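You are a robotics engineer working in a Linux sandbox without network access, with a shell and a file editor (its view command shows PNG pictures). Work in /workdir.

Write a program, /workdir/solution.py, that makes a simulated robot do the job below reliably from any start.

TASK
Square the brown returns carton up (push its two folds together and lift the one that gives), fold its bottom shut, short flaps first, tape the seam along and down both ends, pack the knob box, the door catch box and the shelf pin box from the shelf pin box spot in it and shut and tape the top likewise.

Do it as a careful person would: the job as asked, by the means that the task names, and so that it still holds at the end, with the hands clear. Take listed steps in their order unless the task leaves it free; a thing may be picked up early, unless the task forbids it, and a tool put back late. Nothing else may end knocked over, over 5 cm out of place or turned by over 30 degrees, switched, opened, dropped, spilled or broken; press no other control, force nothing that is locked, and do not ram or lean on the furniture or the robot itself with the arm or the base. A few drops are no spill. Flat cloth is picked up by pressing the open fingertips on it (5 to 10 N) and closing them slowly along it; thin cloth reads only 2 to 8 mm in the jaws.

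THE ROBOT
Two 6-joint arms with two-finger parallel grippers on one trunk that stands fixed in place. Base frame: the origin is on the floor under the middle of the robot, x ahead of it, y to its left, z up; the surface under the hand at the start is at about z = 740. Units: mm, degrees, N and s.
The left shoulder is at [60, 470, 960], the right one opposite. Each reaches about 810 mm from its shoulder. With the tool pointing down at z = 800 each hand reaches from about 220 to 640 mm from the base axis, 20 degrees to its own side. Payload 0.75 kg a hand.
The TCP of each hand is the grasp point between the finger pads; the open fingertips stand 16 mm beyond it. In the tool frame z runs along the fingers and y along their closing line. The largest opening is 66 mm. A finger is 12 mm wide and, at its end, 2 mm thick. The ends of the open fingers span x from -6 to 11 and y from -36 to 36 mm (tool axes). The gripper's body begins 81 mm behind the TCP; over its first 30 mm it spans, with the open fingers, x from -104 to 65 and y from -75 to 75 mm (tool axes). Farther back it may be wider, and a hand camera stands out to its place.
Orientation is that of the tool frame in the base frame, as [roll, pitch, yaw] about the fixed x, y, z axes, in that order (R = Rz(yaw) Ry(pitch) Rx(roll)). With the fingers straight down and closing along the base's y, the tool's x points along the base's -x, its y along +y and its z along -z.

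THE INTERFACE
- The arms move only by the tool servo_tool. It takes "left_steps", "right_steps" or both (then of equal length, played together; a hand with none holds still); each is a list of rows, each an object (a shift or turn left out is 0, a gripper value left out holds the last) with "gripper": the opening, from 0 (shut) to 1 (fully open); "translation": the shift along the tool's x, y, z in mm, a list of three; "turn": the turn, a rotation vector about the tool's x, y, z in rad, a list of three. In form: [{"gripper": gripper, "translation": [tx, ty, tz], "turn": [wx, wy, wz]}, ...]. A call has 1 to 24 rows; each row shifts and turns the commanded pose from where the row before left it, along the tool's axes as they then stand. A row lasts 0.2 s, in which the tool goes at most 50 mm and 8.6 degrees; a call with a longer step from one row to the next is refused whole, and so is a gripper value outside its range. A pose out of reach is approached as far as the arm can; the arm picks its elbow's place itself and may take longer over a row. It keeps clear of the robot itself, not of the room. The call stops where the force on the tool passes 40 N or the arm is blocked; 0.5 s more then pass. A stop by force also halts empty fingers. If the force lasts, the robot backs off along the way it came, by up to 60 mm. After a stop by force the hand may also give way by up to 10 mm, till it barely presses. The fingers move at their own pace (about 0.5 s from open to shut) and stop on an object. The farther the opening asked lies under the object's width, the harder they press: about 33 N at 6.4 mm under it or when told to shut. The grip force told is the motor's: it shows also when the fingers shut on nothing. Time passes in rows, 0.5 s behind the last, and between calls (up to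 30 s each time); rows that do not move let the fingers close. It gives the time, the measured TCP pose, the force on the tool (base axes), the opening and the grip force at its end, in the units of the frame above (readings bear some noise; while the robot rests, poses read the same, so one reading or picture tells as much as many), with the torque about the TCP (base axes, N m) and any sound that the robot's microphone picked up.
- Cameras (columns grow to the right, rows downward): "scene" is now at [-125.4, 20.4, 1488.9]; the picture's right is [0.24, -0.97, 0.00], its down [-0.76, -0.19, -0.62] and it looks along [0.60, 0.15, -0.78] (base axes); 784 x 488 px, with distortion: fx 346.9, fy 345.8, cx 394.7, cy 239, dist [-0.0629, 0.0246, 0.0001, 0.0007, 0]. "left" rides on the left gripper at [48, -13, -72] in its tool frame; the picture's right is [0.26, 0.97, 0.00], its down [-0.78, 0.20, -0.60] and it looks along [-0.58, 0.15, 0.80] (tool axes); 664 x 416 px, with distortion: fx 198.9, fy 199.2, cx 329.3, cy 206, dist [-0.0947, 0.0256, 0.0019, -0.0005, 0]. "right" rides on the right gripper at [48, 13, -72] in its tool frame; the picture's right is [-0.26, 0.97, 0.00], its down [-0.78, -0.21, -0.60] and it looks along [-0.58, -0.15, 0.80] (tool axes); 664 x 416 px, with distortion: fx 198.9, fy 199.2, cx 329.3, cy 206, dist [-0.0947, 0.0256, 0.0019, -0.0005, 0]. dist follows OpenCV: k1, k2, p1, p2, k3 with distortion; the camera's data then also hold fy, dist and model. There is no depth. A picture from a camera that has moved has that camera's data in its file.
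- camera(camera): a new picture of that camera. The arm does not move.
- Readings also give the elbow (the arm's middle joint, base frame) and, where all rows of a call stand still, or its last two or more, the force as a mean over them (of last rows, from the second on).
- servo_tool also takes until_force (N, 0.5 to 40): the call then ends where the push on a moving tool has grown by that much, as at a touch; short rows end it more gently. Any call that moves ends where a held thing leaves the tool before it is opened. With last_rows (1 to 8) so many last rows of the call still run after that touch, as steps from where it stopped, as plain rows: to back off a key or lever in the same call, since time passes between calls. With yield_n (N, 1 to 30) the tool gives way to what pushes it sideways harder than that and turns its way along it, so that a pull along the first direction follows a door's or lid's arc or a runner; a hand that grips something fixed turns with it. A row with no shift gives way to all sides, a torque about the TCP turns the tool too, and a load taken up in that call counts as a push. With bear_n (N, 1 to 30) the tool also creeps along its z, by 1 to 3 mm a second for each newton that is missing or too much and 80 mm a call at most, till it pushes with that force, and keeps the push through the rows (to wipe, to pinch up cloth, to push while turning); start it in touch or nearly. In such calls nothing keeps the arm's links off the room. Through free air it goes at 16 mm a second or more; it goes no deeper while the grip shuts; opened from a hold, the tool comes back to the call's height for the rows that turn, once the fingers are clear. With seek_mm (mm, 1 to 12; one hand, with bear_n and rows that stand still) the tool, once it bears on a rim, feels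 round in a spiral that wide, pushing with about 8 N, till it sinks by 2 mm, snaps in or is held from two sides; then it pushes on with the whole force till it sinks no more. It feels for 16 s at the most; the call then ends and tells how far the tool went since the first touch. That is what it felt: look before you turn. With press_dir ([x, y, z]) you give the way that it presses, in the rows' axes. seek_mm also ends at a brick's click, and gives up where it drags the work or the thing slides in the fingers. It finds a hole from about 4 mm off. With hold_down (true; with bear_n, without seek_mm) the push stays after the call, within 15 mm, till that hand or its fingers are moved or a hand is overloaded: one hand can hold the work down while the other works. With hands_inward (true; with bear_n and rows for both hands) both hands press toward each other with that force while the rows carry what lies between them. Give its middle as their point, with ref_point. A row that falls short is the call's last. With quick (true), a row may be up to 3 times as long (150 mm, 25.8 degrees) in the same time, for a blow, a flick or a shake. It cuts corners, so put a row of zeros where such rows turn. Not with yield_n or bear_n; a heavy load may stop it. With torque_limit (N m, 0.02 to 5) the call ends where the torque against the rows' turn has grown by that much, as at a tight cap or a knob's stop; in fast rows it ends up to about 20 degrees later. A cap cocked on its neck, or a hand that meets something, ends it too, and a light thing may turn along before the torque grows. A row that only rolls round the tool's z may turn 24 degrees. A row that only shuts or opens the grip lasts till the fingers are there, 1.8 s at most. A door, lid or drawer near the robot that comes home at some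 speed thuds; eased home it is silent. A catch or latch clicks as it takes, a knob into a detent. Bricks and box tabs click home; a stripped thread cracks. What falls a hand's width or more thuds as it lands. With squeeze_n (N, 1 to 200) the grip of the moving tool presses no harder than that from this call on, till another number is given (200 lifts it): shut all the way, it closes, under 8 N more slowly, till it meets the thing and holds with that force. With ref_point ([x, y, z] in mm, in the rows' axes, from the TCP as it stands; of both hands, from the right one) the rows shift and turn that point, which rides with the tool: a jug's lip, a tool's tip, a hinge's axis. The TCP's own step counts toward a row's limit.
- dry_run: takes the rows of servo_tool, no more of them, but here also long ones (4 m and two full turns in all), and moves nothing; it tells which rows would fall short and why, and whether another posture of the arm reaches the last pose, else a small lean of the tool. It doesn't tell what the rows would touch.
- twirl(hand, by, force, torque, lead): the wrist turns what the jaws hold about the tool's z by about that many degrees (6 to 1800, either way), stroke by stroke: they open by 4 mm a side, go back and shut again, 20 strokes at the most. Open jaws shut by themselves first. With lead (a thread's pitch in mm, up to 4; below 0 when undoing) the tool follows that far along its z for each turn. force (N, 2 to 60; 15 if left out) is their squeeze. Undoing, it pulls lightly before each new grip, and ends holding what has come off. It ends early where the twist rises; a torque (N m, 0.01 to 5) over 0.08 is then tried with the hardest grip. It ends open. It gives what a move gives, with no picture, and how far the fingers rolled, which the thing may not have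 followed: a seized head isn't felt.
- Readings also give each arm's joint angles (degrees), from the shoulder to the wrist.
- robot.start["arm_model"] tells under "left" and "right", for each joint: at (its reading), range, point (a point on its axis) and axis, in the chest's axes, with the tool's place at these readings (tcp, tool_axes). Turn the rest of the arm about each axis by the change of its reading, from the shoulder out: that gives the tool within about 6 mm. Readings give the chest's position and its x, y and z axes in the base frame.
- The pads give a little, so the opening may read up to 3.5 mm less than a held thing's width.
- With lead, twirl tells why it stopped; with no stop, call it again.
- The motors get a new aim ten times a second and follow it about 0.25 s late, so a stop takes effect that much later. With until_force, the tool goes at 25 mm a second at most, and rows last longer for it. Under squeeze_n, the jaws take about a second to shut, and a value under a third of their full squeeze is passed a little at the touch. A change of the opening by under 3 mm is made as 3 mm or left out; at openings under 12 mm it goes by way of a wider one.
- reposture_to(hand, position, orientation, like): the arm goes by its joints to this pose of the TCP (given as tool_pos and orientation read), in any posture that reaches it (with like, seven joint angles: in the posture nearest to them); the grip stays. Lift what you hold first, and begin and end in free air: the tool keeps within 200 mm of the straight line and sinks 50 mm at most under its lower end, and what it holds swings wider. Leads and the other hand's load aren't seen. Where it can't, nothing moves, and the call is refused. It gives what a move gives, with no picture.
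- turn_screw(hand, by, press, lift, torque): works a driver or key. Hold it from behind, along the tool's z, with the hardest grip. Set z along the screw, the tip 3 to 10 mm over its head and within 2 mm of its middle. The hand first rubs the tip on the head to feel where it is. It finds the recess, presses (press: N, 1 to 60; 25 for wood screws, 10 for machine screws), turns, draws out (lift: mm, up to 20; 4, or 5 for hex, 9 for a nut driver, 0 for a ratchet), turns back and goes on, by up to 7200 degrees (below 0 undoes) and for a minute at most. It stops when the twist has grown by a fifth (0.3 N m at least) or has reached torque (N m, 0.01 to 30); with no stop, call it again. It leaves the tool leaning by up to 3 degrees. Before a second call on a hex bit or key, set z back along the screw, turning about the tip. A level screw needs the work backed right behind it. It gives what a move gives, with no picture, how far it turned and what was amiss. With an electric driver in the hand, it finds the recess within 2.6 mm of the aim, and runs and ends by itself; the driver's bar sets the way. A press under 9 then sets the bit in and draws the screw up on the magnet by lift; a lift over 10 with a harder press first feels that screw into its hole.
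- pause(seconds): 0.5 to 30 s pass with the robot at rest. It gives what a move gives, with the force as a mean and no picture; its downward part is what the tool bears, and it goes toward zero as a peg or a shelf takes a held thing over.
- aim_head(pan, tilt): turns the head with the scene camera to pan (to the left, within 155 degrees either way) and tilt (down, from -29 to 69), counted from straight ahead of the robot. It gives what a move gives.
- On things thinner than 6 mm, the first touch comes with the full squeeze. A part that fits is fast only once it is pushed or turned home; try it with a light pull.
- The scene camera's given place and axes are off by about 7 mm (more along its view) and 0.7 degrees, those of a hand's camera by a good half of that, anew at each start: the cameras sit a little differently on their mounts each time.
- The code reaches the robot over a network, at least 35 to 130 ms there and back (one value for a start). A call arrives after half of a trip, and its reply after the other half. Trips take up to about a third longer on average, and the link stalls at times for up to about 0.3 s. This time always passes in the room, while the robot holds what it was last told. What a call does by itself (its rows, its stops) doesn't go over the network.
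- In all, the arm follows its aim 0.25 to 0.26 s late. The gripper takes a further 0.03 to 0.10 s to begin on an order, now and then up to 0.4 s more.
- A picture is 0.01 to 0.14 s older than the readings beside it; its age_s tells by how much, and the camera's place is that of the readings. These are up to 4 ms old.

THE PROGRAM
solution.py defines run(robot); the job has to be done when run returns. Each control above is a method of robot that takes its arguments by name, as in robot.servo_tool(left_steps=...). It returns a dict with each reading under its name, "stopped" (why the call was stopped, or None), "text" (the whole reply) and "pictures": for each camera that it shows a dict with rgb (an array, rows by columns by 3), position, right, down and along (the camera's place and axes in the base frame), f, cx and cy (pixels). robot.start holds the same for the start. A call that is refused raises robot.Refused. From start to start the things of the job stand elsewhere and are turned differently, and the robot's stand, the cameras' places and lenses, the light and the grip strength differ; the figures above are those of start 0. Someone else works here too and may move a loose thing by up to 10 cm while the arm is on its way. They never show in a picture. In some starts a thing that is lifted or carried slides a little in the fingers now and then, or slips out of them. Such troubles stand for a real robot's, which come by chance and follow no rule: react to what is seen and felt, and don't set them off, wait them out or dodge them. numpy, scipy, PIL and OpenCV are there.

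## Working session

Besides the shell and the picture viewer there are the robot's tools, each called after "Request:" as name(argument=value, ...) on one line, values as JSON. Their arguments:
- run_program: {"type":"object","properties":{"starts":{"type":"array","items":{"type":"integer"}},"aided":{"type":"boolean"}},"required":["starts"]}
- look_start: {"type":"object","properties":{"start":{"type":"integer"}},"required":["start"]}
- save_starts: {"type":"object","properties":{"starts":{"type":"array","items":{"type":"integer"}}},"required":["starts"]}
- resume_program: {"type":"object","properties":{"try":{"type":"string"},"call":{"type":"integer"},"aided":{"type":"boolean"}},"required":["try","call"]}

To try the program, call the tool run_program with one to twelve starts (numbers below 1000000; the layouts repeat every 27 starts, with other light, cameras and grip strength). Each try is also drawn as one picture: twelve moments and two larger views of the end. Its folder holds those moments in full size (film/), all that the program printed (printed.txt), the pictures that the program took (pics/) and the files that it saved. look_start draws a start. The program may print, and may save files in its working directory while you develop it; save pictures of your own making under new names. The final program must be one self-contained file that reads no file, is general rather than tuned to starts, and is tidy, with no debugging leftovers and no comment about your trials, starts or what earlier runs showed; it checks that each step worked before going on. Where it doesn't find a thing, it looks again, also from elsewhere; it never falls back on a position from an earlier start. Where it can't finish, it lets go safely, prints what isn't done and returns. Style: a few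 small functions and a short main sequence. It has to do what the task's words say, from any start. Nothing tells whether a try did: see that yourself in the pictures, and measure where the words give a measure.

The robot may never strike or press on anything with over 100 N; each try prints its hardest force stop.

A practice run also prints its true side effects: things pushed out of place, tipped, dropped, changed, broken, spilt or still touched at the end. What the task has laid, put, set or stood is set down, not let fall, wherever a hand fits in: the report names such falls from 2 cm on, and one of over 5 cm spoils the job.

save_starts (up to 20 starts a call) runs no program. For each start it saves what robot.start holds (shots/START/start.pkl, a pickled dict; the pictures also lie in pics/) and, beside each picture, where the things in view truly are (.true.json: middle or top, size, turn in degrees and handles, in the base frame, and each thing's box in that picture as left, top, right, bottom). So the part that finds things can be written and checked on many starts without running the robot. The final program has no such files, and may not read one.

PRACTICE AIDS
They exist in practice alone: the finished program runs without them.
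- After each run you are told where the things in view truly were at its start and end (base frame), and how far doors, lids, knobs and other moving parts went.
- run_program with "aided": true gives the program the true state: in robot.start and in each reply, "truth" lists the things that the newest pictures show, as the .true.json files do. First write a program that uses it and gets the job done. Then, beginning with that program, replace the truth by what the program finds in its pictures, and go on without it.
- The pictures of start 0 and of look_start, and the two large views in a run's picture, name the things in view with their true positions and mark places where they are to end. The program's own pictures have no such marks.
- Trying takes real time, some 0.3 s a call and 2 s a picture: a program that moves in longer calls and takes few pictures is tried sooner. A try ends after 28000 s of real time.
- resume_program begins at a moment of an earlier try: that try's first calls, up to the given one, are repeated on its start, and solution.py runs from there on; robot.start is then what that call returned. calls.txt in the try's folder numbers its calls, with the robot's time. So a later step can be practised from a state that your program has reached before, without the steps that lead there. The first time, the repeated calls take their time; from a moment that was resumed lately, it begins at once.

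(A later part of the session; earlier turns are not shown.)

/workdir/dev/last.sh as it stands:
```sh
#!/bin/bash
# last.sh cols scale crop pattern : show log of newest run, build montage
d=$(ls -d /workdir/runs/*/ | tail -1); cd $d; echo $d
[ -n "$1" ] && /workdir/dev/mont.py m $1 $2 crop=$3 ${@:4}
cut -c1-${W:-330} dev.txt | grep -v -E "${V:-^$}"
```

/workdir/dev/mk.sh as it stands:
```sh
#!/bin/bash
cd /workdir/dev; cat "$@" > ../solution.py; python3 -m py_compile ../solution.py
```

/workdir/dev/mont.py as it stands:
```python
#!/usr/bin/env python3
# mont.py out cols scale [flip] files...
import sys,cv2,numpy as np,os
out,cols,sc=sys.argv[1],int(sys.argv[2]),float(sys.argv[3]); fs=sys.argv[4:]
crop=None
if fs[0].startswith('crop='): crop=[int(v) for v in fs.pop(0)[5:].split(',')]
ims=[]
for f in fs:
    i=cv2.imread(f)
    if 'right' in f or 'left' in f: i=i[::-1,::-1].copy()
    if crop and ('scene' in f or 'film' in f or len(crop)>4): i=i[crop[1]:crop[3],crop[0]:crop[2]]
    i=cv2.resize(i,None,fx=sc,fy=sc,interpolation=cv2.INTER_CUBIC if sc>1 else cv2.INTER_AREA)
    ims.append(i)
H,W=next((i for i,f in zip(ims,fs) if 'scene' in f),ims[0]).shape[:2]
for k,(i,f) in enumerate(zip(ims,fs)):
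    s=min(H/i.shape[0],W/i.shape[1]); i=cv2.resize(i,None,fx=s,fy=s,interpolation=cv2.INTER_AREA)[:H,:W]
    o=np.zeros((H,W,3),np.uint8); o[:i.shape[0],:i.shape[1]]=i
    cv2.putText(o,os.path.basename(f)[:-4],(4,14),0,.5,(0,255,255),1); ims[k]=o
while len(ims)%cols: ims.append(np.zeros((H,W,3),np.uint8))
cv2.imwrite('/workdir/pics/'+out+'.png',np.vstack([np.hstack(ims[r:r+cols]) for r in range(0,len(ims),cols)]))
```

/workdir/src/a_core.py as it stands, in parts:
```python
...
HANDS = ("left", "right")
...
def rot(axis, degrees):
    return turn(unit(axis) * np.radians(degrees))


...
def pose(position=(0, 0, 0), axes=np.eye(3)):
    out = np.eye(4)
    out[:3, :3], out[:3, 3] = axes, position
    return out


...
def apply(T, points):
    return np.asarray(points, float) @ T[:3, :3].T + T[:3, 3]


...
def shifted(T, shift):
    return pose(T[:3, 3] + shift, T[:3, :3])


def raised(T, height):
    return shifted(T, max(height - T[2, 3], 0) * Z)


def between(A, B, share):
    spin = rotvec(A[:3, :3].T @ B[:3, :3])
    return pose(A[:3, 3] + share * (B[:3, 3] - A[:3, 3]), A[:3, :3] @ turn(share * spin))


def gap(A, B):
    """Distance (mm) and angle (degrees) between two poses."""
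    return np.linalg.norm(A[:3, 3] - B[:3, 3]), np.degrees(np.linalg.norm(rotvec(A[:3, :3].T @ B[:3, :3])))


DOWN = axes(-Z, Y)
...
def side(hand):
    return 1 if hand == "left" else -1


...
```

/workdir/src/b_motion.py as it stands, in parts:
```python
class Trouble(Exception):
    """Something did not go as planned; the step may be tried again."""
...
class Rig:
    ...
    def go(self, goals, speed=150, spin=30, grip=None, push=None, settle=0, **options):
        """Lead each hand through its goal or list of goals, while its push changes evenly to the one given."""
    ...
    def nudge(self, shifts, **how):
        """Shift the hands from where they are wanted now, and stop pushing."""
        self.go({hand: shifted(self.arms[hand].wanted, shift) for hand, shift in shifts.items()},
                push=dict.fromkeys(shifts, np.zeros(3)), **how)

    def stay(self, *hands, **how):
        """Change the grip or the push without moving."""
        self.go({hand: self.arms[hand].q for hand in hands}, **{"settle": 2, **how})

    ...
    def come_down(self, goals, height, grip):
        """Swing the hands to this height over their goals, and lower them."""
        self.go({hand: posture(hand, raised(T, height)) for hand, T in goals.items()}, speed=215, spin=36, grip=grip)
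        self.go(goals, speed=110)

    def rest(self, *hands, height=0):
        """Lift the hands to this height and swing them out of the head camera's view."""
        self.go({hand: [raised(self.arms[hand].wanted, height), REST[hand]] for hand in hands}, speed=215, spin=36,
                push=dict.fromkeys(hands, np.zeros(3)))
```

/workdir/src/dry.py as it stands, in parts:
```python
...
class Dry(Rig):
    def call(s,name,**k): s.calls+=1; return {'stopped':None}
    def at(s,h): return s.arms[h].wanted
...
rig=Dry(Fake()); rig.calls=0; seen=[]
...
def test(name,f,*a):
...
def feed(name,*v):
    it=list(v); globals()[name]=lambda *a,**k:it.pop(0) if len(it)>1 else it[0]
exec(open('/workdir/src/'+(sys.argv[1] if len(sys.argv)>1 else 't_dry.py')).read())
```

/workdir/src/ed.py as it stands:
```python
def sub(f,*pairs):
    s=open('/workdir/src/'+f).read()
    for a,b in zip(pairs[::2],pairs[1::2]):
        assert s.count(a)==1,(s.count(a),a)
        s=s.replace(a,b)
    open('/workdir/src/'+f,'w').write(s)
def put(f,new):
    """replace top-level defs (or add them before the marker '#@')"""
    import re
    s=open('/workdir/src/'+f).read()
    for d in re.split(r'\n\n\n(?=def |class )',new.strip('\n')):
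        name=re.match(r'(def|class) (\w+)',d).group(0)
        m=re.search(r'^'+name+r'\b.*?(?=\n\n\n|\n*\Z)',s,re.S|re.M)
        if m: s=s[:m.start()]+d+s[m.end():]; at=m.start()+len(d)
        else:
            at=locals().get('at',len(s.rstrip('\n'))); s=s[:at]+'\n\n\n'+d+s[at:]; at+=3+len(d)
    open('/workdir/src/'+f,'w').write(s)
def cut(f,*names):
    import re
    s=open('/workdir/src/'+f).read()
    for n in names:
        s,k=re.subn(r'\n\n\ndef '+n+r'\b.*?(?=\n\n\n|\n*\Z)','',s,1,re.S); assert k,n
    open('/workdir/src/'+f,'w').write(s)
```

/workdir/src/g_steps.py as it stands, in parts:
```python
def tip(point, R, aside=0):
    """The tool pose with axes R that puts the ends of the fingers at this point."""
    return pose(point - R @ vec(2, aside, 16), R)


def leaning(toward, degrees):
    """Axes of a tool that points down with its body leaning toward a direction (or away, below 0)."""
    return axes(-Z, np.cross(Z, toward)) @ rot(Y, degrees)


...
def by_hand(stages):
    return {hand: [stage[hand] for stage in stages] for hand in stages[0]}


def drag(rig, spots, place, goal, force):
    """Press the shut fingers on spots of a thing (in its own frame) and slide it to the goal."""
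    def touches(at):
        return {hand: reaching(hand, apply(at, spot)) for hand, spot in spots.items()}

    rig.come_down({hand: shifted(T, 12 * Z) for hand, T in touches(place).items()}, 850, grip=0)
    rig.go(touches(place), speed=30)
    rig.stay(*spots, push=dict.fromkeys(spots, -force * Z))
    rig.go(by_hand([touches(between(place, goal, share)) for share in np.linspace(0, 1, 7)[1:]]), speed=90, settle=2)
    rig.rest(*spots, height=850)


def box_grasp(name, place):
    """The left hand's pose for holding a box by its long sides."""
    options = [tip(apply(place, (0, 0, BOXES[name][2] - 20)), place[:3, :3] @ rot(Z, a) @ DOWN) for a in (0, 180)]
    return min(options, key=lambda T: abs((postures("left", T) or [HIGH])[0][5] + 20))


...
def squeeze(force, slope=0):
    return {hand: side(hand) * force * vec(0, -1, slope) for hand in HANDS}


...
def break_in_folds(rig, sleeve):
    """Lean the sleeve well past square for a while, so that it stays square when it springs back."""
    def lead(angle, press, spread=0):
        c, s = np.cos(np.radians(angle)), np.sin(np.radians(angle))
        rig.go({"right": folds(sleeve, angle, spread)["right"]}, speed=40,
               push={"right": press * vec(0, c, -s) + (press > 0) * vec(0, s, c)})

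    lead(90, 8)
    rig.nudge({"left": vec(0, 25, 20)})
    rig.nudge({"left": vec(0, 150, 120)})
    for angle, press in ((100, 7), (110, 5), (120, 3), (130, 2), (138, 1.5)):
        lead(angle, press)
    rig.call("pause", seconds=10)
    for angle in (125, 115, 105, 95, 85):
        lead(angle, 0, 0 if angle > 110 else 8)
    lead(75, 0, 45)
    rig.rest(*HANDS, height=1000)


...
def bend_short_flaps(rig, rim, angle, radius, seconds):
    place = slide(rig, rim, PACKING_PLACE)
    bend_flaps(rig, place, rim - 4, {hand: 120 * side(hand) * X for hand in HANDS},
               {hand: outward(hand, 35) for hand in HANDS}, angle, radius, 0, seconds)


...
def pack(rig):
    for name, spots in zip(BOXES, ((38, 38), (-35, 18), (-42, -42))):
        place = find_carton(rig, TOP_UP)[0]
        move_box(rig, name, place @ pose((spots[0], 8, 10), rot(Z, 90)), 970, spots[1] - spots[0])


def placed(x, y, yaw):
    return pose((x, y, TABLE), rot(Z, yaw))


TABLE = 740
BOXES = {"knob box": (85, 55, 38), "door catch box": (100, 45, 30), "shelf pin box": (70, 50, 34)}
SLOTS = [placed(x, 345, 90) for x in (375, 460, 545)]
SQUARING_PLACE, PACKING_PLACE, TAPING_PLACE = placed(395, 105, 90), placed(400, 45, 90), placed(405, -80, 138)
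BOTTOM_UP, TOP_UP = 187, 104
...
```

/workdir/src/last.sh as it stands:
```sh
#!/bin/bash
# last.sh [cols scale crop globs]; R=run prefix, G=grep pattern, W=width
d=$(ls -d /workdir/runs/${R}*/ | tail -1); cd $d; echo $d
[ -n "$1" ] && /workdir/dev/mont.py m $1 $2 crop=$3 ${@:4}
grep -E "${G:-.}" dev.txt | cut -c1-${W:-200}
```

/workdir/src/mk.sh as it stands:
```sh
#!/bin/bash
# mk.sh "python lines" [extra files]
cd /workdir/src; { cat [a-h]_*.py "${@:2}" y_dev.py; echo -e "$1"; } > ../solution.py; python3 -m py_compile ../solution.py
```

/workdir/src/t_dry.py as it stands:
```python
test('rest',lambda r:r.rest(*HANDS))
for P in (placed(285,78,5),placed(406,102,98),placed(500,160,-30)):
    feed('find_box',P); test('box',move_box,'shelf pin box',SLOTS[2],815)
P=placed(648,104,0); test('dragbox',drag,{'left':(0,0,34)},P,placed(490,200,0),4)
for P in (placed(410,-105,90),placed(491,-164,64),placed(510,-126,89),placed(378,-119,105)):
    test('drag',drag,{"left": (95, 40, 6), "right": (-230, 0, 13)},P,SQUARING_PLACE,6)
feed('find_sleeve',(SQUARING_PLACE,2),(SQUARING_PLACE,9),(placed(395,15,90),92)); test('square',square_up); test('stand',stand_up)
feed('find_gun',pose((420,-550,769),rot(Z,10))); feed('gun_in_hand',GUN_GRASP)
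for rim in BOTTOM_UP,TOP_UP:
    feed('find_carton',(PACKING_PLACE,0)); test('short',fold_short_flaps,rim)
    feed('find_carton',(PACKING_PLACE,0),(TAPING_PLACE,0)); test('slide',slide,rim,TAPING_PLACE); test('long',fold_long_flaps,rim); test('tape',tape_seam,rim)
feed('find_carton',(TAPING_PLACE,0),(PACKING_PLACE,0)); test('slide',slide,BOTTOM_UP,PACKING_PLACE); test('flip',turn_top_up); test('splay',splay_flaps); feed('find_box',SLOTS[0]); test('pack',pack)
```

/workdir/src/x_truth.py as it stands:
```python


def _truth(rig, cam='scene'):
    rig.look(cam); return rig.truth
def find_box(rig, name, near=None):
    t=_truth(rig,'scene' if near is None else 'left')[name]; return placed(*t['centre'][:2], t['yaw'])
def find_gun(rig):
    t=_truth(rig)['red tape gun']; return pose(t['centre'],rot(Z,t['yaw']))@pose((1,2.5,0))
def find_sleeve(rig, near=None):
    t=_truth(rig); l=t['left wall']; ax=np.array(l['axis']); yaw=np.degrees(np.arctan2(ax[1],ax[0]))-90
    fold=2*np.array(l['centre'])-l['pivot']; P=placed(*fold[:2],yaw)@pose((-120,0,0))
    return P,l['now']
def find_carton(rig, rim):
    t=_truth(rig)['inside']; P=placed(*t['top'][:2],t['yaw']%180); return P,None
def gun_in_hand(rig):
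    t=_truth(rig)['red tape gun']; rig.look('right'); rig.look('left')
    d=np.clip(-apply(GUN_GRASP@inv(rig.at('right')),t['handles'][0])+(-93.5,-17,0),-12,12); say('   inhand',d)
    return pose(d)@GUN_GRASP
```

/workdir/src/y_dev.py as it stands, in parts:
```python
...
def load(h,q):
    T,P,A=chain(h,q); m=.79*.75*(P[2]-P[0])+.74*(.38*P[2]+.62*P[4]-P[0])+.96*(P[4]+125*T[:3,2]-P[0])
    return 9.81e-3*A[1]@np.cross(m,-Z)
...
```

Request:
resume_program(try="041_start25", call=115, aided=true)

```text
start 25: the program ran to its end; ended at 323 s after 81 calls; force stops 0; side effects: none; picture: runs/042_start25/film.png
truly, at the start (base frame, mm): knob box middle [308.0, 162.0, 759.0], turned 34.0 degrees; brown returns carton inside top [365.0, -105.0, 828.0], turned -90.0 degrees; door catch box middle [406.0, 102.0, 755.0], turned 98.0 degrees; shelf pin box middle [520.0, 120.0, 757.0], turned -81.0 degrees; brown returns carton back wall middle [410.0, -275.0, 752.0], turned to 178.0 degrees (shut 90.0, open 0.0); brown returns carton back bottom flap middle [316.0, -275.0, 752.0], turned to 0.0 degrees (shut 90.0, open 0.0); brown returns carton back top flap middle [504.0, -275.0, 752.0], turned to 0.0 degrees (shut 90.0, open 0.0); brown returns carton left wall middle [410.0, -70.0, 749.0], turned to 2.0 degrees (shut 90.0, open 0.0); brown returns carton front bottom flap middle [316.0, -105.0, 742.0], turned to 0.0 degrees (shut 90.0, open 0.0); brown returns carton front top flap middle [504.0, -105.0, 742.0], turned to 0.0 degrees (shut 90.0, open 0.0); brown returns carton left bottom flap middle [320.0, -70.0, 749.0], turned to 0.0 degrees (shut 90.0, open 0.0); brown returns carton left top flap middle [500.0, -70.0, 749.0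], turned to 0.0 degrees (shut 90.0, open 0.0); red tape gun middle [420.0, -550.0, 769.0], turned 10.0 degrees; carton leaflet middle [780.0, -190.0, 873.0], turned -90.0 degrees
truly, at the end (base frame, mm): brown returns carton middle [282.0, 26.0, 876.0], turned -83.0 degrees; knob box middle [370.0, 380.0, 759.0], turned 92.0 degrees; brown returns carton inside top [368.0, 37.0, 921.0], turned -83.0 degrees; door catch box middle [454.0, 346.0, 755.0], turned 90.0 degrees; shelf pin box middle [538.0, 346.0, 757.0], turned -90.0 degrees; red tape gun middle [420.0, -550.0, 769.0], turned 10.0 degrees; brown returns carton left wall middle [353.0, 155.0, 876.0], turned to 87.6 degrees (shut 90.0, open 0.0); brown returns carton left bottom flap middle [357.0, 113.0, 934.0], turned to 75.1 degrees (shut 90.0, open 0.0); brown returns carton left top flap middle [353.0, 155.0, 787.0], turned to -0.0 degrees (shut 90.0, open 0.0)
truly, parts that move: brown returns carton back wall turns from 90 (shut) to 0 (open) degrees: 178 at the start, 89.3 to 178 on the way, 92.4 at the end; brown returns carton back bottom flap turns from 90 (shut) to 0 (open) degrees: 0 at the start, 0 to 0 on the way, 0 at the end; brown returns carton back top flap turns from 90 (shut) to 0 (open) degrees: 0 at the start, -0.9 to 1.9 on the way, 0.1 at the end; brown returns carton left wall turns from 90 (shut) to 0 (open) degrees: 2 at the start, 2 to 90.7 on the way, 87.6 at the end; brown returns carton front bottom flap turns from 90 (shut) to 0 (open) degrees: 0 at the start, -0.1 to 0 on the way, -0.1 at the end; brown returns carton front top flap turns from 90 (shut) to 0 (open) degrees: 0 at the start, 0 to 2 on the way, 0.9 at the end; brown returns carton left bottom flap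 turns from 90 (shut) to 0 (open) degrees: 0 at the start, 0 to 125 on the way, 75.1 at the end; brown returns carton left top flap turns from 90 (shut) to 0 (open) degrees: 0 at the start, 0 to 0 on the way, -0 at the end
```

```bash
cd /workdir/src; W=100 G='RES|!!|EXC|trial.stay' ./last.sh
```

```text
/workdir/runs/042_start25/
#120 t207 trial.stay l p[402 182 886] e[3 -1 -2] a0 F[-5 10 5] g0.0 q[15 38 118 104 85 20] L7.2
#120 t207 trial.stay r p[399 -98 887] e[0 1 -1] a0 F[-4 -10 4] g0.0 q[28 40 112 112 76 26] L7.8
RES shut90 -30 [-33.  -1.]
#130 t224 trial.stay l p[367 180 890] e[3 -1 -1] a0 F[-4 12 3] g0.0 q[17 28 128 103 75 21] L6.4
#130 t224 trial.stay r p[370 -101 890] e[2 1 -1] a1 F[-3 -12 4] g0.0 q[30 31 119 109 66 29] L7.2
RES shut80 30 [29. -2.]
#140 t240 trial.stay l p[399 179 891] e[5 1 -2] a1 F[-7 13 2] g0.0 q[17 25 121 94 64 34] L6.7
#140 t240 trial.stay r p[402 -103 892] e[3 0 -2] a1 F[-5 -12 3] g0.0 q[28 29 112 96 56 43] L7.6
RES shut70 -30 [0. 0.]
#150 t255 trial.stay l p[344 178 887] e[5 2 -2] a1 F[-6 15 2] g0.0 q[25 13 130 85 48 45] L5.8
#150 t255 trial.stay r p[349 -105 887] e[4 -1 -3] a1 F[-3 -15 2] g0.0 q[36 18 120 85 41 56] L6.7
RES shut55off -30 [2. 2.]
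#160 t271 trial.stay l p[400 178 887] e[4 -1 -1] a1 F[-3 8 4] g65.8 q[16 38 120 106 85 19] L7.1
#160 t271 trial.stay r p[402 -102 886] e[0 1 -2] a0 F[-4 -10 4] g65.5 q[27 40 111 111 77 27] L7.8
RES open90 -30 [-33.   1.]
#170 t287 trial.stay l p[368 180 893] e[4 2 -2] a1 F[-6 13 2] g65.8 q[20 19 127 92 58 36] L6.2
#170 t287 trial.stay r p[370 -103 892] e[1 -1 -3] a1 F[-4 -14 3] g65.5 q[32 23 118 94 50 44] L7.0
RES open65 30 [0. 0.]
#180 t302 trial.stay l p[366 175 891] e[3 -1 0] a0 F[-6 10 2] g0.0 q[24 15 125 83 49 -42] L6.1
#180 t302 trial.stay r p[374 -98 891] e[1 2 0] a0 F[-7 -11 2] g0.0 q[34 22 113 79 44 -30] L7.2
RES roll55 30 [ 2. -1.]
#190 t316 trial.stay l p[365 178 889] e[5 1 -1] a1 F[-6 22 2] g0.0 q[24 14 127 85 48 47] L6.0
#190 t316 trial.stay r p[379 -104 887] e[5 -2 -2] a1 F[-4 -22 2] g0.0 q[33 22 113 78 44 60] L7.2
RES shut55 14N 30 [2. 0.]
```

```bash
cd /workdir/src && python3 - <<'E'
from ed import *
put('g_steps.py','''
def turn_over(rig, middle, goal, degrees):
    """Clamp the carton squarely by its end walls, roll it away from the robot and set it down."""
    def clamp(at, roll, spread=0):
        R = at[:3, :3] @ rot(X, roll + (180 if degrees > 90 else 0))
        tilts = {hand: rot(at[:3, 1], -side(hand) * np.interp(at[2, 3], (815, 860), (6, 0))) for hand in HANDS}
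        return {hand: tip(apply(at, (side(hand) * (124 + spread), 0, 0)), tilts[hand] @ R @ leaning(side(hand) * X, 90))
                for hand in HANDS}

    rig.come_down(clamp(middle, -degrees, 20), 960, grip=1)
    rig.go(clamp(middle, -degrees), speed=40)
    rig.stay(*HANDS, push=squeeze(9))
    way = [clamp(raised(between(middle, goal, share), 915), degrees * (share - 1)) for share in np.linspace(0, 1, 7)]
    rig.go(by_hand(way + [clamp(shifted(goal, 12 * Z), 0)]), speed=80)
    rig.go(clamp(goal, 0), speed=30)
    rig.nudge({hand: 16 * side(hand) * Y for hand in HANDS}, speed=40)
    rig.rest(*HANDS, height=990)


def stand_up(rig):
    sleeve, angle = find_sleeve(rig)
    turn_over(rig, sleeve @ pose((-85 * np.cos(np.radians(angle)), 0, 87)), shifted(TURNING_PLACE, 136 * Z), 90)


def slide(rig, rim, goal):
    """Take the standing carton between two fingertips, slide it to the goal and tell where it stands.

    Only fingers that point squarely at the walls take it along sideways, so it is turned on the spot."""
    def touches(at, spread=0):
        swing = np.degrees(np.arctan2(-at[0, 0], at[1, 0]))
        tools = {"left": leaning(-at[:3, 0], np.interp(swing, (3, 25), (-83, -36))),
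                 "right": rot(Z, 0.6 * swing) @ leaning(Y, np.interp(swing, (3, 25), (-83, -55)))}
        return {hand: tip(apply(at, (side(hand) * (125 + spread), 0, rim - 28)), tools[hand]) for hand in HANDS}

    for _ in range(3):
        place = find_carton(rig, rim)[0]
        if np.all(np.less(gap(place, goal), (18, 6))):
            return place
        rig.come_down(touches(place, 20), 980, grip=0)
        rig.go(touches(place), speed=40)
        way = [place, place, placed(*place[:2, 3], 90), placed(*goal[:2, 3], 90), goal]
        for start, end in zip(way, way[1:]):
            rig.go(by_hand([touches(between(start, end, share)) for share in np.linspace(0, 1, 7)[1:]]), speed=80,
                   push={hand: -7 * side(hand) * end[:3, 0] for hand in HANDS})
        rig.nudge({hand: 16 * side(hand) * goal[:3, 0] for hand in HANDS}, speed=40)
        rig.rest(*HANDS, height=980)
    raise Trouble("the carton does not stay where it is put")


def turn_top_up(rig):
    middle = shifted(slide(rig, BOTTOM_UP, TURNING_PLACE), 113 * Z)
    turn_over(rig, middle, shifted(PACKING_PLACE, (BOTTOM_UP + 2 - 113) * Z), 180)
''')
sub('g_steps.py','''    place = slide(rig, rim, PACKING_PLACE)
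''','''    place = slide(rig, rim, PACKING_PLACE if rim == TOP_UP else TURNING_PLACE)
''','''SQUARING_PLACE, PACKING_PLACE, TAPING_PLACE = placed(395, 105, 90), placed(400, 45, 90), placed(405, -80, 138)''',
'''SQUARING_PLACE, TURNING_PLACE = placed(395, 100, 90), placed(400, 0, 90)
PACKING_PLACE, TAPING_PLACE = placed(400, 35, 90), placed(402, -80, 140)''','placed(x, 345, 90)','placed(x, 355, 90)',
'rot(Z, a) @ DOWN) for a','rot(Z, a) @ leaning(X, -8)) for a','((38, 38), (-35, 18), (-42, -42))','((45, 45), (-28, 25), (-35, -35))','(spots[0], 8, 10)','(spots[0], 5, 9)',
'rig.call("pause", seconds=10)','rig.call("pause", seconds=14)')
s=open('t_dry.py').read()
s=s.replace("    feed('find_carton',(PACKING_PLACE,0)); test('short'","    P=PACKING_PLACE if rim==TOP_UP else TURNING_PLACE; feed('find_carton',(P,0)); test('short'").replace("(PACKING_PLACE,0),(TAPING","(P,0),(TAPING").replace("(PACKING_PLACE,0)); test('slide',slide,BOTTOM_UP,PACKING_PLACE); test('flip',turn_top_up);","(TURNING_PLACE,0)); test('slide',slide,BOTTOM_UP,TURNING_PLACE); test('flip',turn_top_up); feed('find_carton',(PACKING_PLACE,0));")
open('t_dry.py','w').write(s)
E
./mk.sh "" x_truth.py && ./dry.py | grep -v ': $'
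```

```text
dragbox c6: load 10.8 (l drag) 
drag c6: load 10.8 (l drag) room 11.5 (l drag) q5 11.3 (l drag) low 763.7 (l drag) 
drag c6: load 10.2 (l drag) 
square c28: low 757.6 (l open_sleeve) 
stand c9: low 759.7 (l come_down) 
slide c11: jump 27.0 (l slide) leaflet 621.3 (r rest) 
tape c44: room 9.6 (r take_gun) q5 3.5 (r take_gun) leaflet 652.7 (r roll) 
slide c11: q5 9.2 (l slide) jump 41.3 (l slide) low 764.2 (r slide) leaflet 621.3 (r rest) 
tape c44: room 9.6 (r take_gun) q5 3.5 (r take_gun) jump 14.3 (l tape_seam) leaflet 652.7 (r roll) platf 861.4 (r roll) 
slide c10: jump 27.0 (l slide) leaflet 624.2 (r come_down) 
  TROUBLE the left hand cannot reach [399. 169. 917.] ['test', 'turn_top_up', 'turn_over', 'go', 'leg', 'nearest_posture']
flip c4: jump 109.2 (r test) low 748.8 (l come_down) 
splay c14: load 10.6 (l bend_flaps) 
pack c36: load 10.3 (l nudge) 
```

```bash
cd /workdir/src && python3 - <<'E'
from ed import *
sub('g_steps.py','goal, degrees):\n    """Clamp','goal, rolls):\n    """Clamp','roll it away from the robot and','roll it and','roll + (180 if degrees > 90 else 0)','roll',
'clamp(middle, -degrees, 20)','clamp(middle, rolls[0], 20)','clamp(middle, -degrees)','clamp(middle, rolls[0])',
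'degrees * (share - 1)) for share','np.interp(share, (0, 1), rolls))\n           for share','12 * Z), 0)]','12 * Z), rolls[1])]','clamp(goal, 0)','clamp(goal, rolls[1])',
'136 * Z), 90)','136 * Z), (-90, 0))','* Z), 180)','* Z), (0, -180))','(3, 25), (-83, -36)','(1, 8), (-83, -34)','(3, 25), (-83, -55)','(1, 8), (-83, -55)')
E
./mk.sh "" x_truth.py && ./dry.py | grep -E 'slide|flip|TROU'
```

```text
slide c11: jump 14.2 (l slide) leaflet 621.3 (r rest) 
slide c11: jump 22.1 (l slide) low 764.2 (r slide) leaflet 621.3 (r rest) 
slide c10: jump 14.2 (l slide) leaflet 624.2 (r come_down) 
flip c10: low 748.8 (l come_down) 
```

Request:
run_program(starts=[25], aided=true)

```text
start 25: the program ran to its end; ended at 258 s after 142 calls; force stops 0; side effects: none; picture: runs/043_start25/film.png
truly, at the start (base frame, mm): knob box middle [308.0, 162.0, 759.0], turned 34.0 degrees; brown returns carton inside top [365.0, -105.0, 828.0], turned -90.0 degrees; door catch box middle [406.0, 102.0, 755.0], turned 98.0 degrees; shelf pin box middle [520.0, 120.0, 757.0], turned -81.0 degrees; brown returns carton back wall middle [410.0, -275.0, 752.0], turned to 178.0 degrees (shut 90.0, open 0.0); brown returns carton back bottom flap middle [316.0, -275.0, 752.0], turned to 0.0 degrees (shut 90.0, open 0.0); brown returns carton back top flap middle [504.0, -275.0, 752.0], turned to 0.0 degrees (shut 90.0, open 0.0); brown returns carton left wall middle [410.0, -70.0, 749.0], turned to 2.0 degrees (shut 90.0, open 0.0); brown returns carton front bottom flap middle [316.0, -105.0, 742.0], turned to 0.0 degrees (shut 90.0, open 0.0); brown returns carton front top flap middle [504.0, -105.0, 742.0], turned to 0.0 degrees (shut 90.0, open 0.0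); brown returns carton left bottom flap middle [320.0, -70.0, 749.0], turned to 0.0 degrees (shut 90.0, open 0.0); brown returns carton left top flap middle [500.0, -70.0, 749.0], turned to 0.0 degrees (shut 90.0, open 0.0); red tape gun middle [420.0, -550.0, 769.0], turned 10.0 degrees; carton leaflet middle [780.0, -190.0, 873.0], turned -90.0 degrees
truly, at the end (base frame, mm): brown returns carton middle [425.0, -55.0, 876.0], turned -53.0 degrees; knob box middle [369.0, 362.0, 759.0], turned 90.0 degrees; brown returns carton inside top [494.0, -2.0, 921.0], turned -53.0 degrees; door catch box middle [453.0, 356.0, 755.0], turned 90.0 degrees; shelf pin box middle [537.0, 355.0, 757.0], turned -90.0 degrees; red tape gun middle [420.0, -550.0, 769.0], turned 10.0 degrees; brown returns carton left wall middle [422.0, 92.0, 876.0], turned to 87.7 degrees (shut 90.0, open 0.0); brown returns carton left bottom flap middle [446.0, 58.0, 934.0], turned to 75.2 degrees (shut 90.0, open 0.0)
truly, parts that move: brown returns carton back wall turns from 90 (shut) to 0 (open) degrees: 178 at the start, 45 to 178 on the way, 92.3 at the end; brown returns carton back bottom flap turns from 90 (shut) to 0 (open) degrees: 0 at the start, 0 to 0 on the way, -0 at the end; brown returns carton back top flap turns from 90 (shut) to 0 (open) degrees: 0 at the start, -0.4 to 0.8 on the way, 0.8 at the end; brown returns carton left wall turns from 90 (shut) to 0 (open) degrees: 2 at the start, 2 to 135 on the way, 87.7 at the end; brown returns carton front bottom flap turns from 90 (shut) to 0 (open) degrees: 0 at the start, 0 to 0.1 on the way, 0 at the end; brown returns carton front top flap turns from 90 (shut) to 0 (open) degrees: 0 at the start, 0 to 1.4 on the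 way, 0.3 at the end; brown returns carton left bottom flap turns from 90 (shut) to 0 (open) degrees: 0 at the start, 0 to 125.2 on the way, 75.2 at the end; brown returns carton left top flap turns from 90 (shut) to 0 (open) degrees: 0 at the start, 0 to 0 on the way, -0 at the end
EXC
```

```bash
cd /workdir/src; W=130 G='==|  T |!!|EXC|\.roll |inhand' ./last.sh | sed -n '/== stand/,$p'
```

```text
== stand at call 99 cpu 2
== short1 at call 109 cpu 2
   T 110 ins[400,0,921]-90/ th90
== long1 at call 117 cpu 2
   T 118 ins[400,-1,921]-90/ lb=75
   T 130 ins[425,-53,921]-41/
   T 141 ins[494,-2,921]-53/ th88 lb=75
EXC Trouble('the right hand cannot reach [ 586. -129.  980.]') [('run', 749), ('DO', 755), ('fold_long_flaps', 557), ('slide', 511
```

```bash
cd /workdir/src; W=130 ./last.sh | sed -n '/== long1/,$p' | sed 's/fold_long_flaps.//'; ./mk.sh "RESUME=('043','long1'); FILM={'slide':7,'nudge':9,'rest':5}\ndef PLAN(): return [('long1',lambda r:(feed(),slide(r,BOTTOM_UP,TAPING_PLACE)))]\ndef feed():\n    L=[TAPING_PLACE,TURNING_PLACE]; globals()['find_carton']=lambda *a:(L.pop(),0)" x_truth.py
```

```text
== long1 at call 117 cpu 2
   T 118 ins[400,-1,921]-90/ lb=75
#119 t209 slide.come_down l p[391 172 986] e[-9 12 6] a7 F[2 -1 3] g0.0 q[17 16 118 91 73 -130] L6.4
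#120 t210 slide.come_down l p[400 160 979] e[0 0 -1] a0 F[2 0 4] g0.0 q[18 19 118 99 74 -141] L6.7
#120 t210 slide.come_down r p[399 -162 978] e[-1 0 -2] a1 F[1 0 4] g0.0 q[19 19 119 97 71 -137] L6.6
#121 t212 slide.come_down l p[399 159 901] e[-1 -1 -1] a0 F[-6 3 2] g0.0 q[18 32 119 103 76 -153] L7.1
#121 t212 slide.come_down r p[398 -161 901] e[-2 0 -2] a0 F[-6 -2 4] g0.0 q[19 31 119 101 74 -150] L7.0
#122 t213 slide l p[401 140 902] e[1 0 -1] a0 F[-6 4 3] g0.0 q[21 32 117 105 74 -153] L7.3
#122 t213 slide r p[402 -142 901] e[2 0 -2] a0 F[-6 -3 3] g0.0 q[22 32 117 103 72 -149] L7.2
#123 t215 slide l p[402 139 902] e[2 -1 -1] a0 F[-6 11 2] g0.0 q[21 32 117 105 74 -152] L7.3
#123 t215 slide r p[402 -140 901] e[2 1 -2] a0 F[-2 -9 3] g0.0 q[22 32 117 103 72 -149] L7.3
#124 t216 slide l p[402 139 902] e[2 -1 -1] a0 F[-4 10 3] g0.0 q[21 32 117 105 74 -153] L7.3
#124 t216 slide r p[402 -140 901] e[2 1 -2] a1 F[-2 -9 3] g0.0 q[22 32 117 103 72 -149] L7.3
#125 t218 slide l p[403 61 904] e[1 0 1] a0 F[-7 12 4] g0.0 q[32 36 108 113 67 -149] L8.1
#125 t218 slide r p[400 -219 901] e[-2 2 -2] a0 F[6 -4 -6] g0.0 q[10 30 122 92 79 -151] L6.7
#126 t223 slide l p[303 6 914] e[2 1 1] a0 F[-10 14 0] g0.0 q[68 20 98 -28 35 45] L7.8
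#126 t223 slide r p[503 -170 909] e[0 0 -1] a0 F[-8 -10 0] g0.0 q[18 48 60 51 89 -111] L9.7
#127 t224 slide.nudge l p[290 15 912] e[1 -1 -1] a0 F[4 -11 -2] g0.0 q[69 18 102 -30 35 48] L7.5
#127 t224 slide.nudge r p[516 -182 910] e[0 -1 0] a0 F[-15 -2 0] g0.0 q[16 50 56 51 91 -110] L9.8
#128 t229 slide.rest l p[380 456 1073] e[9 -14 0] a2 F[8 -2 2] g0.0 q[3 -21 111 -1 70 -1] L3.4
#129 t230 slide.rest l p[370 471 1075] e[-1 1 2] a1 F[8 -1 3] g0.0 q[0 -22 112 0 71 -4] L3.2
#129 t230 slide.rest r p[342 -602 1073] e[0 -1 0] a0 F[8 -3 5] g0.0 q[-24 -22 112 -2 68 0] L3.3
   T 130 ins[425,-53,921]-41/
#131 t235 slide.come_down l p[312 46 981] e[2 -1 1] a0 F[-3 7 -1] g0.0 q[64 9 101 -20 41 32] L6.9
#131 t235 slide.come_down r p[539 -157 976] e[-1 1 -4] a1 F[7 2 2] g0.0 q[18 58 27 53 102 -93] L10.4
#132 t237 slide.come_down l p[308 46 914] e[-2 -1 1] a0 F[0 -2 5] g0.0 q[65 14 107 -27 31 41] L7.1
#132 t237 slide.come_down r p[539 -158 904] e[-2 1 -6] a1 F[6 2 3] g0.0 q[18 59 39 52 95 -103] L10.4
#133 t238 slide l p[327 34 914] e[2 0 0] a0 F[-6 9 0] g0.0 q[63 18 103 -24 32 37] L7.5
#133 t238 slide r p[525 -145 900] e[0 0 -10] a1 F[19 5 -2] g0.0 q[19 56 46 52 91 -105] L10.3
#134 t240 slide l p[327 33 914] e[2 0 1] a0 F[-8 7 1] g0.0 q[63 18 102 -24 32 37] L7.5
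#134 t240 slide r p[525 -145 904] e[0 0 -6] a0 F[5 -7 -5] g0.0 q[19 56 46 52 91 -105] L10.2
#135 t244 slide l p[425 87 904] e[0 -1 1] a0 F[-7 9 4] g0.0 q[27 37 106 107 69 -147] L8.2
#135 t244 slide r p[424 -193 900] e[-1 1 -3] a0 F[3 -4 3] g0.0 q[13 33 115 94 76 -147] L7.2
#136 t246 slide l p[403 60 902] e[1 -1 -1] a0 F[9 1 -6] g0.0 q[32 36 108 113 67 -149] L8.1
#136 t246 slide r p[400 -219 900] e[-2 1 -3] a1 F[6 -4 -8] g0.0 q[9 30 122 92 79 -150] L6.7
#137 t250 slide l p[307 5 917] e[7 0 4] a1 F[-3 9 0] g0.0 q[68 20 98 -28 35 45] L7.8
#137 t250 slide r p[497 -160 910] e[-7 10 0] a1 F[-13 -5 1] g0.0 q[19 48 60 51 89 -111] L9.7
#138 t251 slide.nudge l p[289 15 912] e[1 0 -1] a0 F[6 -10 -2] g0.0 q[69 18 102 -30 34 48] L7.5
#138 t251 slide.nudge r p[517 -182 909] e[1 -1 -1] a0 F[-14 -4 1] g0.0 q[16 50 55 51 92 -111] L9.8
#139 t257 slide.rest l p[380 456 1074] e[9 -14 1] a2 F[8 -1 2] g0.0 q[3 -21 111 -1 70 -1] L3.4
#140 t257 slide.rest l p[371 471 1075] e[0 1 2] a0 F[8 -1 3] g0.0 q[0 -22 112 0 71 -4] L3.3
#140 t257 slide.rest r p[344 -603 1074] e[2 -1 1] a0 F[7 -2 4] g0.0 q[-24 -22 112 -2 69 0] L3.3
   T 141 ins[494,-2,921]-53/ th88 lb=75
EXC Trouble('the right hand cannot reach [ 586. -129.  980.]') [('run', 749), ('DO', 755), (', 557), ('slide', 511
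```

```bash
cd /workdir/src && python3 - <<'E'
from ed import *
put('g_steps.py','''
def tow(rig, place, rim, bend, goal):
    """Pinch the near long flap, which is bent in by so many degrees, and pull the carton to the goal."""
    pinch = pose((-30, 87, rim), rot(X, bend)) @ tip(58 * Z, leaning(X, -18))
    above = pinch @ pose((0, 0, -45))
    rig.come_down({"right": place @ above}, TABLE + rim + 130, grip=0.8)
    rig.go({"right": place @ pinch}, speed=60)
    rig.stay("right", grip=0, squeeze_n=200, settle=4)
    rig.go({"right": [between(place, goal, share) @ pinch for share in np.linspace(0, 1, 7)[1:]]}, speed=80, spin=20)
    rig.stay("right", grip=0.8)
    rig.go({"right": goal @ above})
    rig.rest("right", height=TABLE + rim + 130)


def slide(rig, rim, goal, shut=False):
    """Bring the standing carton to the goal and tell where exactly it stands."""
    for _ in range(4):
        place, flaps = find_carton(rig, rim)
        if np.all(np.less(gap(place, goal), (18, 6))):
            return place
        if shut:
            drag(rig, {"left": (85, 45, rim + 4), "right": (-85, -45, rim + 4)}, place, goal, 5)
        else:
            tow(rig, place, rim, flaps[2], goal)
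    raise Trouble("the carton does not stay where it is put")
''')
sub('g_steps.py','12 * Z) for hand, T in touches(place).items()}, 850, grip=0)','12 * Z) for hand, T in touches(place).items()}, height, grip=0)','rig.rest(*spots, height=850)','rig.rest(*spots, height=height)',
'''in spots.items()}

''','''in spots.items()}

    height = TABLE + 90 + max(spot[2] for spot in spots.values())
''')
sub('x_truth.py',"return P,None","e='top' if rim<150 else 'bottom'; f=[t for k,t in rig.truth.items() if e+' flap' in k and ('back' if rim<150 else 'front') in k]; return P,[0,0,f[0]['now'],0]")
s=open('t_dry.py').read().replace("_PLACE,0)","_PLACE,[0,0,0,0])").replace("(P,0)","(P,[0,0,-30*(rim<150),0])").replace("slide,BOTTOM_UP,TURNING_PLACE)","slide,BOTTOM_UP,TURNING_PLACE,1)"); open('t_dry.py','w').write(s)
sub('g_steps.py','slide(rig, BOTTOM_UP, TURNING_PLACE)','slide(rig, BOTTOM_UP, TURNING_PLACE, shut=True)')
E
./mk.sh "RESUME=('043','long1')" x_truth.py && ./dry.py | grep -E 'slide|flip|TROU'
```

```text
slide c9: 
slide c9: 
slide c6: 
flip c10: low 748.8 (l come_down) 
```

Request:
resume_program(try="043_start25", call=117, aided=true)

```text
start 25: the program ran to its end; ended at 234 s after 15 calls; force stops 0; side effects: returns back bottom is still touched; returns front bottom is still touched; picture: runs/044_start25/film.png
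truly, at the start (base frame, mm): knob box middle [308.0, 162.0, 759.0], turned 34.0 degrees; brown returns carton inside top [365.0, -105.0, 828.0], turned -90.0 degrees; door catch box middle [406.0, 102.0, 755.0], turned 98.0 degrees; shelf pin box middle [520.0, 120.0, 757.0], turned -81.0 degrees; brown returns carton back wall middle [410.0, -275.0, 752.0], turned to 178.0 degrees (shut 90.0, open 0.0); brown returns carton back bottom flap middle [316.0, -275.0, 752.0], turned to 0.0 degrees (shut 90.0, open 0.0); brown returns carton back top flap middle [504.0, -275.0, 752.0], turned to 0.0 degrees (shut 90.0, open 0.0); brown returns carton left wall middle [410.0, -70.0, 749.0], turned to 2.0 degrees (shut 90.0, open 0.0); brown returns carton front bottom flap middle [316.0, -105.0, 742.0], turned to 0.0 degrees (shut 90.0, open 0.0); brown returns carton front top flap middle [504.0, -105.0, 742.0], turned to 0.0 degrees (shut 90.0, open 0.0); brown returns carton left bottom flap middle [320.0, -70.0, 749.0], turned to 0.0 degrees (shut 90.0, open 0.0); brown returns carton left top flap middle [500.0, -70.0, 749.0], turned to 0.0 degrees (shut 90.0, open 0.0); red tape gun middle [420.0, -550.0, 769.0], turned 10.0 degrees; carton leaflet middle [780.0, -190.0, 873.0], turned -90.0 degrees
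truly, at the end (base frame, mm): brown returns carton middle [396.0, -126.0, 876.0], turned -42.0 degrees; knob box middle [369.0, 362.0, 759.0], turned 90.0 degrees; brown returns carton inside top [454.0, -61.0, 921.0], turned -42.0 degrees; door catch box middle [453.0, 356.0, 755.0], turned 90.0 degrees; shelf pin box middle [537.0, 355.0, 757.0], turned -90.0 degrees; brown returns carton back bottom flap middle [507.0, -2.0, 969.0], turned to 9.4 degrees (shut 90.0, open 0.0); brown returns carton front bottom flap middle [397.0, -125.0, 970.0], turned to 2.5 degrees (shut 90.0, open 0.0); brown returns carton back wall middle [511.0, 4.0, 876.0], turned to 90.1 degrees (shut 90.0, open 0.0); brown returns carton left bottom flap middle [394.0, -8.0, 934.0], turned to 75.5 degrees (shut 90.0, open 0.0); brown returns carton right bottom flap middle [513.0, -114.0, 934.0], turned to 75.6 degrees (shut 90.0, open 0.0); brown returns carton left wall middle [363.0, 20.0, 876.0], turned to 89.9 degrees (shut 90.0, open 0.0); brown returns carton front top flap middle [395.0, -127.0, 783.0], turned to -1.1 degrees (shut 90.0, open 0.0); brown returns carton right wall middle [545.0, -142.0, 876.0], turned to 89.9 degrees (shut 90.0, open 0.0); brown returns carton back top flap middle [508.0, 0.0, 783.0], turned to 5.4 degrees (shut 90.0, open 0.0); brown returns carton left top flap middle [362.0, 19.0, 786.0], turned to -0.0 degrees (shut 90.0, open 0.0); brown returns carton right top flap middle [545.0, -142.0, 786.0], turned to 0.0 degrees (shut 90.0, open 0.0)
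truly, parts that move: brown returns carton back wall turns from 90 (shut) to 0 (open) degrees: 178 at the start, 45 to 178 on the way, 90.1 at the end; brown returns carton back bottom flap turns from 90 (shut) to 0 (open) degrees: 0 at the start, 0 to 9.4 on the way, 9.4 at the end; brown returns carton back top flap turns from 90 (shut) to 0 (open) degrees: 0 at the start, -0.4 to 5.5 on the way, 5.4 at the end; brown returns carton left wall turns from 90 (shut) to 0 (open) degrees: 2 at the start, 2 to 135 on the way, 89.9 at the end; brown returns carton front bottom flap turns from 90 (shut) to 0 (open) degrees: 0 at the start, 0 to 2.5 on the way, 2.5 at the end; brown returns carton front top flap turns from 90 (shut) to 0 (open) degrees: 0 at the start, -1.1 to 1.4 on the way, -1.1 at the end; brown returns carton left bottom flap turns from 90 (shut) to 0 (open) degrees: 0 at the start, 0 to 125.2 on the way, 75.5 at the end; brown returns carton left top flap turns from 90 (shut) to 0 (open) degrees: 0 at the start, 0 to 0 on the way, -0 at the end
EXC
```

```bash
cd /workdir/src; W=110 G='==|  T |!!|EXC|\.roll |inhand' ./last.sh | sed 's/tape_seam.roll r//; s/ q\[.*//'
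```

```text
/workdir/runs/044_start25/
== long1 at call 117 cpu 0
   T 118 ins[400,-1,921]-90/ lb=75
   T 128 ins[404,-81,921]-40/
    !! 131 stopped in row 14 (left hand): the arm was blocked; the commanded pose is now the measured one {}
EXC Trouble('stopped in row 14 (left hand): the arm was blocked; the commanded pose is now the measured one') 
   T 132 ins[454,-61,921]-42/ th90 bb=9 fb=2 lb=76 rb=76 bt=6 ft=-1 lt=-0 rt=0
```

```bash
cd /workdir/src; W=130 G='^#1(29|3)' ./last.sh 2 1.5 200,30,600,330 'p128*' 'p132*'
```

```text
/workdir/runs/044_start25/
#129 t230 bend_flaps.come_down l p[497 40 999] e[1 -1 3] a1 F[-12 8 -4] g0.0 q[36 34 61 33 60 120] L9.5
#129 t230 bend_flaps.come_down r p[308 -197 997] e[2 1 -2] a0 F[1 -1 5] g0.0 q[48 -16 127 1 34 -5] L4.0
#130 t230 bend_flaps.come_down l p[498 40 1001] e[2 -2 5] a1 F[-12 9 -3] g0.0 q[36 34 61 33 60 120] L9.6
#130 t230 bend_flaps.come_down r p[307 -197 996] e[1 1 -3] a0 F[1 0 4] g0.0 q[48 -16 127 1 34 -5] L4.0
#131 t234 fold_long_flaps.bend_flaps l p[503 16 991] e[83 65 49] a11 F[-1 2 1] g0.0 q[39 34 63 28 50 132] L9.7
#131 t234 fold_long_flaps.bend_flaps r p[369 -117 956] e[-12 -10 11] a4 F[2 3 -4] g0.0 q[49 6 109 0 33 -3] L6.5
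```

View /workdir/pics/m.png

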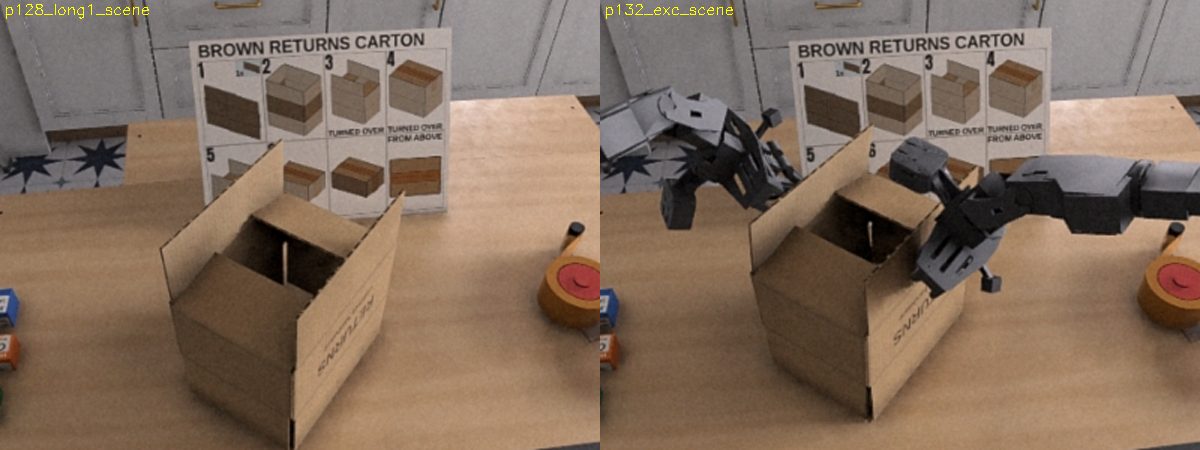

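```bash
cd /workdir/runs; python3 - <<'E'
import pickle,numpy as np
np.set_printoptions(precision=2,suppress=True,linewidth=200)
L=pickle.load(open('044_start25/log.pkl','rb'))
l=[x for x in L if x[0]==131][0]
print({k:v for k,v in l[3].items() if 'stop' in k or 'allow' in k})
print(np.array([a['translation']+list(np.degrees(a['turn']))+b['translation'] for a,b in zip(l[2]['left_steps'],l[2]['right_steps'])]))
E
grep -B1 -A12 "T yawed" 034*/dev.txt | cut -c1-140 | tail -12; tail -3 044*/calls.txt | cut -c1-300
```

```text
{'stopped': 'stopped in row 14 (left hand): the arm was blocked; the commanded pose is now the measured one', "left joints allow a turn about the tool's z of": [300.0, -40.0], "right joints allow a turn about the tool's z of": [170.0, -170.0], 'stops so far': 1, 'stopped in row 14 (left hand)': 'the arm was blocked; the commanded pose is now the measured one'}
[[  5.04   7.68   1.06   0.17  -0.19   0.17 -16.19  -0.66   2.13]
 [  5.41   7.55   1.85   0.06  -0.03   0.05  -7.5   -0.14   5.54]
 [  6.11   6.96   2.23   0.08   0.1    0.05  -7.5   -0.13   5.53]
 [  5.81   6.58   3.15   0.05   0.08   0.03  -7.43  -0.11   5.52]
 [  5.08   6.4    4.37  -0.01   0.    -0.01  -7.18  -0.1    5.51]
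 [  4.93   6.02   5.24  -0.02  -0.01  -0.02  -6.95  -0.03   5.49]
 [  4.56   6.29   7.23  -0.07  -0.09  -0.06  -7.35   0.04   6.09]
 [ -0.59   7.2   11.77  -0.38  -0.55  -0.31  -7.43   0.04   7.37]
 [ -0.15   7.87   8.7   -0.24  -0.37  -0.19  -6.63   0.09   8.47]
 [  1.01   6.41   8.05  -0.03  -0.06  -0.03  -3.84   0.22   9.32]
 [ -0.01   5.55   8.43   0.01  -0.    -0.    -2.14   0.28   9.86]
 [ -1.4    4.77   8.83  -0.02   0.03  -0.03  -0.37   0.37  10.1 ]
 [ -2.56   4.     8.96  -0.09   0.11   0.11   1.41   0.45  10.03]
 [ -3.98   2.8    8.81  -0.07   0.09   0.17   7.22   0.71  10.85]
 [ -5.54   1.34   8.39   0.     0.    -0.01   9.67   0.81  10.31]]
#116 t184.0  r p[ 320 -203 1041] e[-0.1  2.   0.8] a[ 0.1 -0.1  0. ] F[8 7 3] g39.4 q[39  4 90 10 87 79] L5.9
#117 t185.5 jump l p[ 481   25 1018] e[-1.  -1.   2.4] a[-0.2 -0.4  0.1] F[-10   9  -3] g0.0 q[ 38  33  58  31  62 123] L9.5
#118 t187.3 jump r p[ 314 -180 1021] e[0.5 0.4 2.1] a[ 0.2 -0.3  0.1] F[5 6 2] g39.4 q[ 49 -14 120  -1  38   0] L4.3
#119 t188.6  l p[475  17 996] e[ 0.4 -1.3  0.4] a[-0.4 -0.3 -0.3] F[ 2 -1  4] g0.0 q[ 39  34  62  32  59 121] L9.6
#119 t188.6  r p[ 321 -173  999] e[ 0.9 -0.6 -0.4] a[-0.2 -0.3  0.3] F[ 1 -1  4] g0.0 q[ 49 -11 122  -1  33   0] L4.6
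#120 t191.5  l p[430 -42 953] e[12.4  5.8  9.7] a[-0.7 -1.1  1.3] F[5 2 9] g0.0 q[ 48  36  66  30  47 127] L9.8
#120 t191.5  r p[ 379 -105  950] e[0.6 1.1 4.1] a[ 0.3 -0.7  0.5] F[-1 -2  8] g0.0 q[ 49   8 109  -1  26  -1] L6.7
#121 t192.7  l p[427 -43 944] e[9.9 4.5 0.6] a[-0.4 -0.7  1.1] F[ 7 -1 11] g0.0 q[ 48  37  67  30  46 127] L9.8
#121 t192.7  r p[ 378 -105  947] e[-0.1  1.   0.6] a[-0.  -0.5  0.5] F[-2 -4 12] g0.0 q[ 49   8 109  -2  26   0] L6.7
#123 t210.0  l p[441 -24 990] e[ 1.5 -0.9 -0.8] a[ 0.1 -0.2  0.1] F[ 0 -1 -5] g0.0 q[ 45  35  62  29  56 128] L9.7
#123 t210.0  r p[ 356 -130  993] e[-0.7  1.2 -0.5] a[-0.1 -0.2  0.6] F[ 6  7 -1] g0.0 q[ 49  -1 111  -1  33  -1] L5.9
   T rel insid[399, -81, 921] (-42.0, None)  left [310, -1, 876] 88.7  right[492, -163, 876] 88.7  back [460, -19, 876] 91.3  bb=53 fb=53 lb
130 230.4 s servo_tool
131 233.8 s servo_tool
132 233.8 s camera
```

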